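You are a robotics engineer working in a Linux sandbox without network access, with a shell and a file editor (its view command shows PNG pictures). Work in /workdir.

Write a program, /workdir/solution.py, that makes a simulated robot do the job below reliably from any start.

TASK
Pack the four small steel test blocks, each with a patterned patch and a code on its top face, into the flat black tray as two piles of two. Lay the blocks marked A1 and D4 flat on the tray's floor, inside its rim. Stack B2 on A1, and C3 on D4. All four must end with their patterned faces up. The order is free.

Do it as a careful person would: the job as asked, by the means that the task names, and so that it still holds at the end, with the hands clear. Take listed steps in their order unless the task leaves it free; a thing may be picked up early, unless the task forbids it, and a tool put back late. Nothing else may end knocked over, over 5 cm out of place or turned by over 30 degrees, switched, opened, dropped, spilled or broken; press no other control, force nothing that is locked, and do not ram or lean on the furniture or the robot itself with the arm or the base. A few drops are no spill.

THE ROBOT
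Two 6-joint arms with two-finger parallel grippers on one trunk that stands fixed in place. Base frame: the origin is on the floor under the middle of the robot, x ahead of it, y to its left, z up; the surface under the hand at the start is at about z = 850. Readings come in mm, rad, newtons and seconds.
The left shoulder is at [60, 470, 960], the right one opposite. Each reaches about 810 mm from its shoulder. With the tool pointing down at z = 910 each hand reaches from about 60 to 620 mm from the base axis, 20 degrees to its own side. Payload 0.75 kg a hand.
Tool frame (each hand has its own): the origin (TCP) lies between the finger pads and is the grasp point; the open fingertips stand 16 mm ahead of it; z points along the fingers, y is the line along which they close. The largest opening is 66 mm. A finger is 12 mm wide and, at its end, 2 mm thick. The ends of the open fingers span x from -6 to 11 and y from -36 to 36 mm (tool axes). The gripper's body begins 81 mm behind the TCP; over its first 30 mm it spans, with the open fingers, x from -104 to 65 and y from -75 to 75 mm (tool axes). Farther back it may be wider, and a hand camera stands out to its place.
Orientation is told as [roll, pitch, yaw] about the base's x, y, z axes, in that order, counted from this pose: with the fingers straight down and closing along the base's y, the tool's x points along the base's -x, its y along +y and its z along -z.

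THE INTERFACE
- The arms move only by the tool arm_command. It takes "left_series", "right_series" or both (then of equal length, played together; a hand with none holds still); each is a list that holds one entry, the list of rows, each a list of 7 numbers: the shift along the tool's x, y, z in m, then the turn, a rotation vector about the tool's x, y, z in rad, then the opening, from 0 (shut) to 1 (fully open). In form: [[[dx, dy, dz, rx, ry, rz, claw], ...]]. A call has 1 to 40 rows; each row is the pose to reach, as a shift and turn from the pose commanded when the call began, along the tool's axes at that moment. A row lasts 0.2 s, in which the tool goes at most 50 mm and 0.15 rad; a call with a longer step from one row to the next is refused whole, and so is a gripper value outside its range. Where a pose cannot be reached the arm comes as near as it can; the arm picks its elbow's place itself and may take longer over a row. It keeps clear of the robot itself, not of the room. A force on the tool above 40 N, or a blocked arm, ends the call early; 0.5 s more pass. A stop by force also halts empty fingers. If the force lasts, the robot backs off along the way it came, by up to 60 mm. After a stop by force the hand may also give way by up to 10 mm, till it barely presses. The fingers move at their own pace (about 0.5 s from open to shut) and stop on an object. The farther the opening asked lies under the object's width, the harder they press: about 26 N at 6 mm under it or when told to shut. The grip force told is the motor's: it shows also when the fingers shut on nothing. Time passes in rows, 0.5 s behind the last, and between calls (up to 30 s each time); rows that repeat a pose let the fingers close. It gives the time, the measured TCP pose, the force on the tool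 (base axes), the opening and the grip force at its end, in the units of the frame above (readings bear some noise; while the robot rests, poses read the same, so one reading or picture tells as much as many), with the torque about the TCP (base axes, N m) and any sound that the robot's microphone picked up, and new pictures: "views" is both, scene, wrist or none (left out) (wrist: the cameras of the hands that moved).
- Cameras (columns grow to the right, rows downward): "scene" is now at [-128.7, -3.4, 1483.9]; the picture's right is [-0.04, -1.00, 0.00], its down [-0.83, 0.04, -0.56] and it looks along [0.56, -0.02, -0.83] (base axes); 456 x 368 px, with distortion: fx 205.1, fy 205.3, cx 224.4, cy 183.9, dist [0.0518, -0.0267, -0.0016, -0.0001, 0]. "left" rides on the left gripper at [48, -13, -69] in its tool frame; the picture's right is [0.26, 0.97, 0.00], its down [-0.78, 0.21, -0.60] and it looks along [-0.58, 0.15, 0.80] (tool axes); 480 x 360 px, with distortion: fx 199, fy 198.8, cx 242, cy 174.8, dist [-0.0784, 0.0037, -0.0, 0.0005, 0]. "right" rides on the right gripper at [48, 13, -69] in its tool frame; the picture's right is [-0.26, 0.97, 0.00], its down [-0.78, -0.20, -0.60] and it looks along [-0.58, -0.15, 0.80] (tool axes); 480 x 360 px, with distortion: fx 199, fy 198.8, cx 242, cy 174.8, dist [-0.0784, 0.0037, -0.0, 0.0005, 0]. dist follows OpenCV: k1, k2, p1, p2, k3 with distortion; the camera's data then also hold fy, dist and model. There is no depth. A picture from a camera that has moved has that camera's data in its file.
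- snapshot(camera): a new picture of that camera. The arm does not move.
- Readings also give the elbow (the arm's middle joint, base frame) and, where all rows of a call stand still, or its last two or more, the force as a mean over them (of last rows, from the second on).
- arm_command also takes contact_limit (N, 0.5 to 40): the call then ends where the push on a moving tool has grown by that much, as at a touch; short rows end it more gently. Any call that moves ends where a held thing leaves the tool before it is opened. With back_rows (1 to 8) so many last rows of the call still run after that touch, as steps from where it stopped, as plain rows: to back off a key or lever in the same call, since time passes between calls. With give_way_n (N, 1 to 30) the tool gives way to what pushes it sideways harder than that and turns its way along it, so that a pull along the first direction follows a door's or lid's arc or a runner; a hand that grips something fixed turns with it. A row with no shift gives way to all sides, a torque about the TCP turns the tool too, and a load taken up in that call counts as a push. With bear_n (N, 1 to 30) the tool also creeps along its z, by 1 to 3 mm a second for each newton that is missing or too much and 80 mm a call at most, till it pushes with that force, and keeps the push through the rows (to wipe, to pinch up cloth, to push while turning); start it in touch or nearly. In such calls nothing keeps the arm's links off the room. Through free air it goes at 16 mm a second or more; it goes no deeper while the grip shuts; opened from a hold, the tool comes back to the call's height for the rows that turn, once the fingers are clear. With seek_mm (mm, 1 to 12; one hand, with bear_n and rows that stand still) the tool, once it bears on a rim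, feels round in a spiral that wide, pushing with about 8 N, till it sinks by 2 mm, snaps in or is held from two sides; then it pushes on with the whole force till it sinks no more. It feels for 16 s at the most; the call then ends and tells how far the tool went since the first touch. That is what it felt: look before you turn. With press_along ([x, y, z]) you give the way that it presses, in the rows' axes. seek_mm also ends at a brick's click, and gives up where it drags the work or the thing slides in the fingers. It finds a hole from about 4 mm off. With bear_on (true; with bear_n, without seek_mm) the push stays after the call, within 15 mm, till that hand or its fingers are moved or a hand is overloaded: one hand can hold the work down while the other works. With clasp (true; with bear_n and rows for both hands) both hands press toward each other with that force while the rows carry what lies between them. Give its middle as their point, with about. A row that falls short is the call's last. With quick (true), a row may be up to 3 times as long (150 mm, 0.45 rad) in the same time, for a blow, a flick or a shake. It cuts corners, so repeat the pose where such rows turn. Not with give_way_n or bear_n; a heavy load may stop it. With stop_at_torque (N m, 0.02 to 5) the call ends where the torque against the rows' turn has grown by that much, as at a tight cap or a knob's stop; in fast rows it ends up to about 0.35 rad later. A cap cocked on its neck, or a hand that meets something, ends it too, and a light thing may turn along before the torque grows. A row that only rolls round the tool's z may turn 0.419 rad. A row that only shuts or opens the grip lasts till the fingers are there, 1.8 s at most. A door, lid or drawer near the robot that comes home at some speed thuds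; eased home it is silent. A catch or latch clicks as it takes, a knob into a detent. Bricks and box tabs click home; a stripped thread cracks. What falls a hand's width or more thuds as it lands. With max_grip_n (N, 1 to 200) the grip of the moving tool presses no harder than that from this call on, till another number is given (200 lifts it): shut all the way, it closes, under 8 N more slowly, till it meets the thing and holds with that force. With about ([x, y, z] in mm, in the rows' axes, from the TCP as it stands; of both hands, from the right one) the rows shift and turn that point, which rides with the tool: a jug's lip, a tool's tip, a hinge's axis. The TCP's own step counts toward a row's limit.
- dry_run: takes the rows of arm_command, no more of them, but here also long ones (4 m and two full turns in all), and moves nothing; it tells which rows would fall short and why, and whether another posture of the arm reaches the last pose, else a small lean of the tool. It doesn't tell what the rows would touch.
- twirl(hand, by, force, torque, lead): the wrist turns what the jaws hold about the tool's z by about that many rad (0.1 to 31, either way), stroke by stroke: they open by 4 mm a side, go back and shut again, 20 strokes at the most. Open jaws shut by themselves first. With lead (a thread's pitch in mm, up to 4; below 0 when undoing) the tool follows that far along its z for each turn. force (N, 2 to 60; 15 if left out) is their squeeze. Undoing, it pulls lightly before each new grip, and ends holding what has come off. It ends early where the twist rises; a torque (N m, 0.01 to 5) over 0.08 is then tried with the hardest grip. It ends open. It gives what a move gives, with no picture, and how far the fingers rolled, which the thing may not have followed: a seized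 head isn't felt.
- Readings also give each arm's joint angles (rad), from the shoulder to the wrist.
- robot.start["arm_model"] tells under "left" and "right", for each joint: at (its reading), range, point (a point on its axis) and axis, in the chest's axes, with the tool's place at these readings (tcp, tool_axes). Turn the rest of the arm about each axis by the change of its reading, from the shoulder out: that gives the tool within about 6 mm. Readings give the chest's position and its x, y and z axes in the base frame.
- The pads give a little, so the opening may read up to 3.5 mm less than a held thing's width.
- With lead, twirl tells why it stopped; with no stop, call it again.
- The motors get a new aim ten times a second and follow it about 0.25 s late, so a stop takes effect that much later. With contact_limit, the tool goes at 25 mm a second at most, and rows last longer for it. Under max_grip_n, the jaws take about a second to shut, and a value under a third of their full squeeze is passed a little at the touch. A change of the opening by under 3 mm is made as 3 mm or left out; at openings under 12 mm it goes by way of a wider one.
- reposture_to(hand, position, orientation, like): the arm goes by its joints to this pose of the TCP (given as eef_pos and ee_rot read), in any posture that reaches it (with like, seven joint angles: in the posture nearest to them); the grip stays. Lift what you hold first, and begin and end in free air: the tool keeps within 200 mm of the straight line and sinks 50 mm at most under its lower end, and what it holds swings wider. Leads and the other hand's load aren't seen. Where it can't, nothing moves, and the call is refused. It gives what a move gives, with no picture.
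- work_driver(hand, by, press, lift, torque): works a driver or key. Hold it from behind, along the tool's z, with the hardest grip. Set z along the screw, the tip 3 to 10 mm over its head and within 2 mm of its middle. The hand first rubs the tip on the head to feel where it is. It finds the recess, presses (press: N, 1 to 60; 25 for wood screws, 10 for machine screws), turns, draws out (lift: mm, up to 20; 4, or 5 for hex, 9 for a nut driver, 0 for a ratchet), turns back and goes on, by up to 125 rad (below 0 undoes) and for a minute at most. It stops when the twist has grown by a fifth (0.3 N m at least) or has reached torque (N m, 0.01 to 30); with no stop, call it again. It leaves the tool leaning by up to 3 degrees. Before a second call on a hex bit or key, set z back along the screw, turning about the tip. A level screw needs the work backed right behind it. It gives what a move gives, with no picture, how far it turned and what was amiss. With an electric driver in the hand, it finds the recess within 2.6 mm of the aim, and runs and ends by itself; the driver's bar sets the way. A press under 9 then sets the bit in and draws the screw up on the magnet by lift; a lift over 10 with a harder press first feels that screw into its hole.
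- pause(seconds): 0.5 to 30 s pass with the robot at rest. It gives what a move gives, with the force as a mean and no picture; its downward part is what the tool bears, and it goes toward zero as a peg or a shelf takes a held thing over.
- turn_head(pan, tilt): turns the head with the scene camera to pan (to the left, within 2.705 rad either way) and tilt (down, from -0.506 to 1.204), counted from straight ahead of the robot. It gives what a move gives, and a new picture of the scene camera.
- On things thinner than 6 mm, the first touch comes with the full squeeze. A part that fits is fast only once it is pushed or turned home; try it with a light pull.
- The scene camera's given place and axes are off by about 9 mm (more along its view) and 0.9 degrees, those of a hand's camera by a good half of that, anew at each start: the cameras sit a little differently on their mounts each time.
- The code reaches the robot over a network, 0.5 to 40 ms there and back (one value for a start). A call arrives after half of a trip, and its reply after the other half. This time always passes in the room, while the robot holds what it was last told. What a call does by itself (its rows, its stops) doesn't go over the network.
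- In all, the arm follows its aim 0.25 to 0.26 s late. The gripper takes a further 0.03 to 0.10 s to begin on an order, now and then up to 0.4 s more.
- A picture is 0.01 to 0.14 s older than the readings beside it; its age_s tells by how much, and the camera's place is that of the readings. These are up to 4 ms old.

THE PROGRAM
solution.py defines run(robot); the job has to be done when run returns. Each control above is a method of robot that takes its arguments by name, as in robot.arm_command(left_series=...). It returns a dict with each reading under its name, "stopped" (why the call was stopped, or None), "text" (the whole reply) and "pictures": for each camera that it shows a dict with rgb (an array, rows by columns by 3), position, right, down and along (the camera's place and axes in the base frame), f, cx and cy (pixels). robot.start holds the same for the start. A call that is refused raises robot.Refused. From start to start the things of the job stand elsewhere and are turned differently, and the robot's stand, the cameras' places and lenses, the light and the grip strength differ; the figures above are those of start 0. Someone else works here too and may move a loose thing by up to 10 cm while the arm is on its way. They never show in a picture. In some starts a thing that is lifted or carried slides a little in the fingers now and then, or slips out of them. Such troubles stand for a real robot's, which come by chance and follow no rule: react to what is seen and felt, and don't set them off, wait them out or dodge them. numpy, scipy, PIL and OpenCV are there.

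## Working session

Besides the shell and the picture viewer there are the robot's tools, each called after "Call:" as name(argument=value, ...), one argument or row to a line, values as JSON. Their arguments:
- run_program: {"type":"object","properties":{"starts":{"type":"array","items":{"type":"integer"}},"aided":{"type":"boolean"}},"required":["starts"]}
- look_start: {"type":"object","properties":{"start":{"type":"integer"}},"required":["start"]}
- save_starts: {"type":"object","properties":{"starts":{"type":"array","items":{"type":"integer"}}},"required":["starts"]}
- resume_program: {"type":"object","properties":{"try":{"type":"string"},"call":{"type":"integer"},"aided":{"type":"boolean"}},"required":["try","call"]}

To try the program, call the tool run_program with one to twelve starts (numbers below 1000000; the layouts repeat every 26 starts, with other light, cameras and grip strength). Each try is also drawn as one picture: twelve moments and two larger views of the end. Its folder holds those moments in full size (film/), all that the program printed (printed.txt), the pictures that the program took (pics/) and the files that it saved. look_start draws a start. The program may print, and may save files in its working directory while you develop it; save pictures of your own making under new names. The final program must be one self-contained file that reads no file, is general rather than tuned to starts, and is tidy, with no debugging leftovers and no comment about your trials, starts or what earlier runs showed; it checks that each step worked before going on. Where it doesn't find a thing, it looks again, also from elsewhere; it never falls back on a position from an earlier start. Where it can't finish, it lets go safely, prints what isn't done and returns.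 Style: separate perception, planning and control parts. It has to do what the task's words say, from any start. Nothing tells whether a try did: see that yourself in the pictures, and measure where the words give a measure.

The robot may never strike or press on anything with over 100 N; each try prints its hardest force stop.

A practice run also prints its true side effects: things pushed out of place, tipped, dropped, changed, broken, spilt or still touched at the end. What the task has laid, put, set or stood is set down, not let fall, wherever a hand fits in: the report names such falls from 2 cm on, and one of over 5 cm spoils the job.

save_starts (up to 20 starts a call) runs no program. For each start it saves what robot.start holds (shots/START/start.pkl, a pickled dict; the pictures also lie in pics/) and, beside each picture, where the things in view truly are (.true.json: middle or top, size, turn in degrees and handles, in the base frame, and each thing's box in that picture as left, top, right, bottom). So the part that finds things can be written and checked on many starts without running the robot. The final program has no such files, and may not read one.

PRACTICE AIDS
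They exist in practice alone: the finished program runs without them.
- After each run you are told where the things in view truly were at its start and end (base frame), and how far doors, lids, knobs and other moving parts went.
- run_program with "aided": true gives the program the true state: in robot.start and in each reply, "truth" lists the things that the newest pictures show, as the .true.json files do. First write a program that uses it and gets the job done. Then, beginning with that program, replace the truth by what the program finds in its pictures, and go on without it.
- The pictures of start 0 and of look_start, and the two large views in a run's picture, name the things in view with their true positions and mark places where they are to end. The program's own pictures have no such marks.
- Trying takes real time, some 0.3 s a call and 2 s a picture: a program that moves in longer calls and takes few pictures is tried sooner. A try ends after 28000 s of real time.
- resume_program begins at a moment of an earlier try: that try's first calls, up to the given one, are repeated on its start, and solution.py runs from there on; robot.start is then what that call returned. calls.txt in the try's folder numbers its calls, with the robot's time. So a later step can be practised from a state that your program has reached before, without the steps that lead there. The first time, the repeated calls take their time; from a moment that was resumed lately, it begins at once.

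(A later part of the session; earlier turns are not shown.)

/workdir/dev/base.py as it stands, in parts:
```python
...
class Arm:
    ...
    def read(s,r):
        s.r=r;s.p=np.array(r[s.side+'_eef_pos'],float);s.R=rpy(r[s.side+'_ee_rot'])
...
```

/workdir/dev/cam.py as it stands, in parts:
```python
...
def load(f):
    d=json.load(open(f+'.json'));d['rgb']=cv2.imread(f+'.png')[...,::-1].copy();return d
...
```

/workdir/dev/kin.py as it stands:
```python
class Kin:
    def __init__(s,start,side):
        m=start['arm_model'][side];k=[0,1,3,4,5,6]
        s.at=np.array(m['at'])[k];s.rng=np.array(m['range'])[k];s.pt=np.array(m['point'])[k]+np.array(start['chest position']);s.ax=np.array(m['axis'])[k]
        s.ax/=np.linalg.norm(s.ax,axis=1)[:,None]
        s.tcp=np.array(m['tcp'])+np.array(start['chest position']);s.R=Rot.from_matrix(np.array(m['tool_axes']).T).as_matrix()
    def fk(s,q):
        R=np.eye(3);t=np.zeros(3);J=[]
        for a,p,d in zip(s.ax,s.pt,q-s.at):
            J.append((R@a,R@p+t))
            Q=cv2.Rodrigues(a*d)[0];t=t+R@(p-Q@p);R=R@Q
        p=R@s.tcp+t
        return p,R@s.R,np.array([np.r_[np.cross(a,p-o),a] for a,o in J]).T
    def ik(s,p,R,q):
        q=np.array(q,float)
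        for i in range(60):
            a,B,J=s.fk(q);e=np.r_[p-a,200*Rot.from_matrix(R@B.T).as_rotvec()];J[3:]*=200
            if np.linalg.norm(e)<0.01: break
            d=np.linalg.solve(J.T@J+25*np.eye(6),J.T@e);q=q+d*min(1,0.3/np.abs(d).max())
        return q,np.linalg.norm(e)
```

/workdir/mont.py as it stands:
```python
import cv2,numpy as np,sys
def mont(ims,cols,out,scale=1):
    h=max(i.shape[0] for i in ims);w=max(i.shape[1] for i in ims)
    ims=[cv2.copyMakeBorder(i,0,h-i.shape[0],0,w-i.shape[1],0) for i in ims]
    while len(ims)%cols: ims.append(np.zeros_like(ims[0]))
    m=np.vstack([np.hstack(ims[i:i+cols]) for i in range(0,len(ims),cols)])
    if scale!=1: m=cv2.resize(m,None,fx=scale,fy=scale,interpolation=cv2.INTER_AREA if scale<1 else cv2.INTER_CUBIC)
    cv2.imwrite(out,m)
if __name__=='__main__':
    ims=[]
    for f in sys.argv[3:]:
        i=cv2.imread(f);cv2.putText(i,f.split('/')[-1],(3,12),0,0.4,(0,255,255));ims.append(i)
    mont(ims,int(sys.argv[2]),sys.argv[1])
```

```bash
cd /workdir; cat > dev/t9.py <<'E'
import sys,glob,pickle,time;sys.path.insert(0,'dev');sys.path.insert(0,'.')
exec(open('src/00_head.py').read())
from base import rpy,blocks,Rot
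exec(open('dev/kin.py').read())
np.set_printoptions(precision=0,suppress=True,linewidth=200,formatter={'float':lambda x:'%4.0f'%x})
L=pickle.load(open(sys.argv[1],'rb'));st=L[0][4];K=Kin(st,'right');q0=None
for tag,side,p,R,r in L[2:]:
    q=np.array(r[side+'_joint angles'])[[0,1,3,4,5,6]];qc,e=K.ik(p,R,q)
    J=K.fk(q)[2];J[:3]/=1000;tau=J.T@np.r_[np.array(r[side+'_force']),r[side+'_wrist_torque']]
    if tag not in('set',): print(tag[:4],p,'e',np.array(r['right_eef_pos'])-p,'dq',(q-(q if q0 is None else q0))[:3]*1000,'eq',(q-qc)*1000,'tau',tau[:5]*10,r['stopped'] or '')
    if r['stopped']: print(r['text'][:600])
    q0=q
E
python3 dev/t9.py runs/005_start6/log.pkl | cut -c1-190
```

```text
free [ 347 -381  980] e [   0    2    5] dq [   0    0    0] eq [   0  -10   -6    5    3   -2] tau [   3  -17  -20    1    1] 
free [ 347 -381  960] e [   1    1    6] dq [  -3   21   45] eq [  -3  -10   -8    7    7   -8] tau [  -1  -18  -20   -3    2] 
free [ 347 -381  940] e [   2    1    5] dq [   0   30   42] eq [  -3   -7  -10    7    5   -8] tau [  -2  -17  -18   -2    2] 
free [ 347 -381  950] e [  -1    1   -4] dq [   1    1   -3] eq [  -2    8    9    9   -7   -8] tau [  -7   15   33   -5    9] 
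free [ 347 -381  960] e [  -2    0   -9] dq [   0    0  -18] eq [  -2   21   13    9  -10   -8] tau [   2   25   23    0   -4] 
free [ 347 -381  980] e [  -2    1  -11] dq [   0  -22  -42] eq [  -2   20   18    9  -15   -8] tau [   1   25   21   -1   -6] 
free [ 366 -375  980] e [  -3   -0   -2] dq [   0   31  -68] eq [  -2  -13   20    9  -11   -8] tau [   0    8   48   -0   23] 
free [ 327 -387  980] e [   2    2   -5] dq [   2  -96  112] eq [   0   20   -4    9   -5   -4] tau [  -1   -4  -45   -1  -27] 
free [ 319 -359  980] e [   0   -0   -5] dq [ 101   -2    3] eq [  -6   13    5    9   -5   -8] tau [  -1    9    2   -1   -5] 
free [ 327 -387  980] e [   1    2   -5] dq [-101   -1    2] eq [   0   17    1    9   -5   -4] tau [   3    3  -31    1  -25] 
free [ 347 -381  940] e [   1    0    4] dq [  -5   85   21] eq [  -5  -11   -3    9    2  -11] tau [   2  -20  -24   -0   -1] 
free [ 423 -222  980] e [  -1   -4    0] dq [ 298  401 -644] eq [  -7  -12   17    3   -7    1] tau [  -2   10   48   -2   28] 
free [ 423 -222  960] e [   2   -1    6] dq [   2   18   23] eq [  -5   -7   -8    3    7    1] tau [  -5  -28  -25   -3   -2] 
free [ 423 -222  940] e [   3    1    6] dq [   0   21   33] eq [  -5   -3  -17    3   11    1] tau [  -2  -26  -23   -2   -2] 
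free [ 423 -222  950] e [   0   -1   -3] dq [   2    2   -4] eq [  -3    8   -1    3    0    1] tau [  -5   21   48   -3   23] 
free [ 423 -222  960] e [  -0   -1   -8] dq [   0    0  -17] eq [  -3   16    4    3   -2    1] tau [  -2   27   41   -2   15] 
free [ 423 -222  980] e [   0   -0  -13] dq [   0    0  -49] eq [  -3   29    3    3   -2    1] tau [  -2   29   25   -2    1] 
free [ 440 -210  980] e [  -1   -2    1] dq [  -2   33 -101] eq [  -5   -7    8    3   -1   -1] tau [   2   18   60    0   35] 
free [ 407 -233  980] e [   2   -1  -12] dq [  -2  -98  192] eq [  -7   31   -3    3    1   -2] tau [   4   -5  -55    1  -35] 
free [ 390 -208  980] e [   2   -3  -12] dq [  67   -2    3] eq [ -11   26    5    3   -4   -7] tau [  -5   10  -20   -3  -19] 
free [ 407 -233  980] e [   1   -0  -12] dq [ -63   -1    0] eq [  -3   28   -0    3   -2   -2] tau [   1   13   -8   -1  -11] 
free [ 423 -222  940] e [  -1   -3    2] dq [  -4   61    0] eq [  -7   -8    7    3    6   -2] tau [ -10    5   37   -6   28] 
free [ 408  -31  980] e [   3    1    3] dq [ 306  633 -1248] eq [  -1   65 -137   -3   70    3] tau [   4   10   24    2   33] 
free [ 408  -31  960] e [   2    0  -23] dq [   0  -35  226] eq [  -1   74  -62   -3   38    1] tau [   1  -32  -71    1  -73] 
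free [ 408  -31  940] e [   2    0  -19] dq [   0  -31  113] eq [  -1   60  -48   -3   28    1] tau [   2  -20  -63    1  -63] 
free [ 408  -31  950] e [   1    0  -21] dq [   2    2  -31] eq [   1   55  -33   -3   18    1] tau [  -2   44   30   -1    7] 
free [ 408  -31  960] e [   1    0  -18] dq [   0    3  -49] eq [   1   48  -29   -3   16    1] tau [  -6   40   32   -3   13] 
free [ 408  -31  980] e [   1    1   -2] dq [   0   14 -152] eq [   1   18  -29   -3   12    1] tau [  -1   31   47   -1   47] 
free [ 421  -16  980] e [ -10  -13   -1] dq [   0   73 -147] eq [   1   -8    0   -3   14   -1] tau [  -3   -2    9   -1   19] 
free [ 396  -47  980] e [  -9  -11  -18] dq [   0 -307  639] eq [   1  -47  146   -3  -61    3] tau [  -1  -23  -73   -1  -58] 
free [ 372  -28  980] e [  -7  -15  -17] dq [  50   -5    5] eq [  -4  -57  160   -3  -68   -2] tau [  -4   18   -3   -2  -16] 
free [ 396  -47  980] e [ -10  -12  -16] dq [ -49   -2    2] eq [   2  -54  153   -3  -65    4] tau [   5   -6  -48    1  -45] 
free [ 408  -31  940] e [ -12  -16    0] dq [  -1   56  -23] eq [   1 -106  196   -3  -80    1] tau [   1   33   71   -0   56] 
 [ 464 -173  940] e [ -11  -14  -14] dq [-278 -206  411] eq [ -11  -26   97    3  -33   -8] tau [   4   -9  -63    1  -44] 
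 [ 464 -173  900] e [ -10  -14    3] dq [  -2   -2   76] eq [ -13  -61   92    3  -32  -10] tau [   2  -25  -29    2   -9] 
 [ 464 -173  940] e [ -12  -15  -18] dq [   2    0  -62] eq [ -11  -28  111    3  -46  -10] tau [  -2   40   27    0   -0] 
 [ 464 -173  900] e [ -10  -14    3] dq [   0    0   66] eq [ -11  -61   96    3  -36  -10] tau [  -2  -25  -31    0  -10] 
down [ 474 -159  882] e [ -15  -15    2] dq [  14   67  -49] eq [  -6  -72  124    3  -45   -6] tau [  -5   19   58   -2   40] 
down [ 479 -158  875] e [ -16  -14    1] dq [   0   24  -14] eq [  -4  -73  127    3  -48   -3] tau [  -2   13   57    0   42] 
down [ 480 -159  871] e [ -16  -12    0] dq [   0   11   -5] eq [  -1  -67  121    3  -46   -1] tau [   2   19   60    2   42] 
shut [ 480 -159  871] e [ -14  -13    0] dq [  -2    1   -4] eq [  -3  -67  117    3  -46   -6] tau [  -1   13   56    1   38] 
lift [ 480 -159  911] e [ -15  -14  -21] dq [  -1    4  -68] eq [  -4  -25  119    1  -49   -5] tau [   5   56   45    3    8] 
lift [ 480 -159  951] e [ -15  -14  -27] dq [   0  -23  -77] eq [  -4  -28  140    1  -60   -7] tau [   5   63   34    1   -6] 
load [ 347 -381  985] e [ -10  -12   -7] dq [-369 -782  906] eq [ -35  -28   52    7   -9  -41] tau [   5   10  -30    2  -31] 
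load [ 347 -381  965] e [ -12  -14   -0] dq [  -3    0   46] eq [ -38  -49   49    7    2  -41] tau [  -2   -3  -18   -2   -6] 
load [ 347 -381  945] e [ -12  -13    3] dq [   2   16   45] eq [ -36  -58   50    7    1  -41] tau [  -1   -9  -10   -3    2] 
load [ 347 -381  955] e [ -15  -14   -6] dq [   0    2   -3] eq [ -36  -43   69    7  -13  -41] tau [  -1   24   46   -3   10] 
load [ 347 -381  965] e [ -14  -14   -9] dq [   0    0  -27] eq [ -36  -31   64    7  -10  -41] tau [   3   31   39    0    2] 
load [ 347 -381  985] e [ -13  -13  -13] dq [   0  -11  -47] eq [ -36  -21   66    7  -13  -41] tau [   3   37   31    1   -8] 
load [ 366 -375  985] e [ -16  -15   -4] dq [   0   30  -61] eq [ -36  -55   74    7  -12  -39] tau [  -2   18   56   -3   25] 
load [ 327 -387  985] e [  -9  -12   -8] dq [   0  -93  107] eq [ -36  -19   46    7   -7  -41] tau [   2    5  -38    1  -28] 
load [ 319 -359  985] e [ -11  -13   -7] dq [ 110   -7    3] eq [ -33  -31   54    7   -6  -36] tau [  -4   14  -22   -4  -28] 
load [ 327 -387  985] e [ -11  -11   -7] dq [-105   -1    2] eq [ -31  -27   51    7   -4  -36] tau [   3   11  -16    2  -20] 
load [ 347 -381  945] e [ -10  -13    3] dq [  -5   87   19] eq [ -36  -51   43    7    2  -41] tau [   1   -6   -9   -1    2] 
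load [ 423 -222  985] e [ -11  -18   -3] dq [ 314  393 -606] eq [ -22  -64  103    5  -40  -18] tau [  -2   32   67   -0   30] 
load [ 423 -222  965] e [  -9  -16    2] dq [   0   17   27] eq [ -22  -59   81    5  -29  -18] tau [  -1   -7  -10   -0   -1] 
load [ 423 -222  945] e [  -8  -15    3] dq [   1   18   40] eq [ -21  -58   77    5  -28  -18] tau [  -5   -9  -12   -2   -2] 
load [ 423 -222  955] e [ -11  -17   -7] dq [   2    0    0] eq [ -19  -49   98    5  -41  -18] tau [   0   38   65    1   25] 
load [ 423 -222  965] e [ -11  -17  -11] dq [   0    0  -21] eq [ -19  -41  100    5  -41  -18] tau [   0   41   53    0   15] 
load [ 423 -222  985] e [ -10  -16  -16] dq [   0    0  -51] eq [ -19  -29   98    5  -40  -18] tau [  -3   43   38   -1    3] 
load [ 440 -210  985] e [ -11  -15   -3] dq [   4   43 -110] eq [ -15  -56   94    2  -33  -13] tau [  -3   31   71   -1   35] 
load [ 407 -233  985] e [ -10  -11  -14] dq [   5  -94  178] eq [ -10  -13   68    2  -18   -8] tau [  -2   12  -47   -0  -37] 
load [ 390 -208  985] e [ -10  -13  -14] dq [  70   -2    4] eq [ -11  -18   77    2  -22   -9] tau [  -1   22  -25   -1  -28] 
load [ 407 -233  985] e [ -11  -11  -14] dq [ -68   -3    1] eq [  -8  -18   73    2  -20   -6] tau [   0   17  -36    0  -34] 
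load [ 423 -222  945] e [ -12  -14    2] dq [  -4   57    2] eq [ -12  -57   80    2  -23   -9] tau [   2   -5    2    0    7] 
load [ 408  -31  985] e [ -12  -16   -5] dq [ 311  458 -869] eq [  -1 -185  366   -2 -176    4] tau [  -1   58   85   -0   58] 
load [ 408  -31  965] e [ -11  -15   -6] dq [   0    3   65] eq [  -1 -124  250   -3 -117    4] tau [  -3   11    9   -0    3] 
load [ 408  -31  945] e [ -10  -15   -1] dq [   0    0   52] eq [  -1 -102  194   -3  -85    1] tau [  -3  -12  -18   -1   -9] 
load [ 408  -31  955] e [ -12  -16  -10] dq [   2    0   -7] eq [   1 -111  236   -3 -109    1] tau [  -1   59   80    0   47] 
load [ 408  -31  965] e [ -12  -16  -11] dq [   0    0  -30] eq [   1 -124  265   -3 -123    1] tau [   2   57   76    1   45] 
load [ 408  -31  985] e [ -11  -15   -5] dq [   0    9 -103] eq [   1 -173  343   -3 -162    1] tau [  -2   57   84   -0   58] 
load [ 421  -16  985] e [ -11  -15   -4] dq [   0  225 -432] eq [   1   -4    0   -3   18   -1] tau [  -1   20   27   -0   30] 
load [ 396  -47  985] e [   6    6  -42] dq [   0 -103  335] eq [   1  136 -108   -5   51    1] tau [  -4   56   79   -2   61] stopped in row 2 (right hand): the force on the tool passed its
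time_s: 75.1
left_eef_pos: [328.2, 330.1, 1060.5]
left_ee_rot: [-0.01, 0.007, 0.005]
left_force: [4.7, -2.9, 5.6]
left_wrist_torque: [0.15, 0.26, 0.02]
left_width: 65.9
left_grasp_force: 0.1
left_joint angles: [0.473, -0.187, 0.0, 1.777, 0.012, 1.553, 0.476]
left_elbow: [62.0, 468.9, 1266.0]
right_eef_pos: [401.2, -41.1, 943.0]
right_ee_rot: [-0.005, 0.079, 0.9]
right_force: [-19.3, -25.4, -9.4]
right_wrist_torque: [0.06, -0.15, -0.01]
right_width: 39.7
right_grasp_force: 26.2
right_joint angles: [0.901, 0.857, 0.0, 0.613, -0.005, 1.752, 0.0]
right_elbow: [225.0, -262.0, 1112.1]
right joints a
load [ 372  -28  985] e [   9    5  -42] dq [  47   10  -20] eq [  -7  141 -118   -3   53   -7] tau [  -4   64   88   -3   66] 
load [ 396  -47  985] e [   6    8  -42] dq [ -47   -1    4] eq [   1  145 -124   -3   55    1] tau [   3   13   15    2   10] 
load [ 408  -31  945] e [   3    2  -43] dq [  -2  103  -63] eq [  -1  141 -122   -3   66   -1] tau [  -1   59   82   -0   70] 
back [ 464 -173  932] e [   1    6  -55] dq [-251 -274  602] eq [  14  150  -70  -15   30   18] tau [   5   -1  -64    3  -54] 
open [ 461 -180  918] e [   2    5  -45] dq [   0    0    0] eq [  14  125  -61  -20   25   15] tau [   0    4  -18    1  -16] 
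up [ 461 -180  978] e [   4    6  -54] dq [   0  -24 -131] eq [  14  134  -46  -20   16   13] tau [   4   40   22    3   -4] 
```

```bash
cd /workdir; python3 - <<'E'
import pickle,numpy as np
for f in ['runs/005_start6/log.pkl','runs/005_start13/log.pkl']:
    last=None
    for i,(tag,side,p,R,r) in enumerate(pickle.load(open(f,'rb'))):
        t=[ (x['centre'],x['yaw']) for x in r.get('truth',[]) if x['name']=='nozzle tray' and 'centre' in x]
        if r['stopped']: print(i,tag,r['stopped'],r['right_eef_pos'],r['right_force'])
        if t and t!=last: print(i,tag,t,r['right_eef_pos']);last=t
        if i>68 and 'start13' in f and i<77: print('  ',i,tag,r['right_eef_pos'],r['right_ee_rot'],r['right_force'])
E
python3 mont.py view/a.png 3 $(ls runs/005_start13/pics/*_right.png | tail -5)  $(ls runs/005_start6/pics/*_right.png | tail -3 | head -1)
```

```text
0 start [([339.0, -132.0, 857.0], 77.0)] [275.4, -223.5, 1134.2]
74 load stopped in row 2 (right hand): the force on the tool passed its limit at 40 N (the readings are from after the stop); the commanded pose is now the measured one [401.2, -41.1, 943.0] [-19.3, -25.4, -9.4]
78 back [([338.0, -134.0, 857.0], 76.0)] [465.1, -167.3, 877.0]
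0 start [([334.0, -117.0, 857.0], 65.0)] [289.4, -204.8, 1107.6]
   69 load [398.7, -44.7, 933.0] [0.002, 0.028, 0.895] [12.1, 14.5, 1.3]
   70 load [397.6, -45.6, 937.8] [0.002, 0.033, 0.896] [-6.9, -9.0, -10.3]
   71 load [398.1, -45.1, 951.0] [0.002, 0.028, 0.895] [-10.1, -11.6, -11.5]
   72 load [398.4, -44.6, 980.9] [0.002, 0.009, 0.897] [-17.2, -21.8, -11.5]
   73 load [410.3, -30.4, 979.0] [0.0, 0.012, 0.897] [-4.1, -5.4, -2.1]
74 load stopped in row 2 (right hand): the force on the tool passed its limit at 40 N (the readings are from after the stop); the commanded pose is now the measured one [402.6, -40.4, 935.4] [-18.1, -22.2, -7.0]
   74 load [402.6, -40.4, 935.4] [0.0, 0.087, 0.895] [-18.1, -22.2, -7.0]
   75 load [380.2, -22.9, 936.3] [-0.002, 0.087, 0.899] [-18.4, -24.3, -9.7]
   76 load [401.9, -39.7, 936.1] [0.002, 0.087, 0.894] [-1.6, -1.2, -0.6]
78 back [([333.0, -118.0, 857.0], 64.0)] [299.9, -367.3, 907.4]
```

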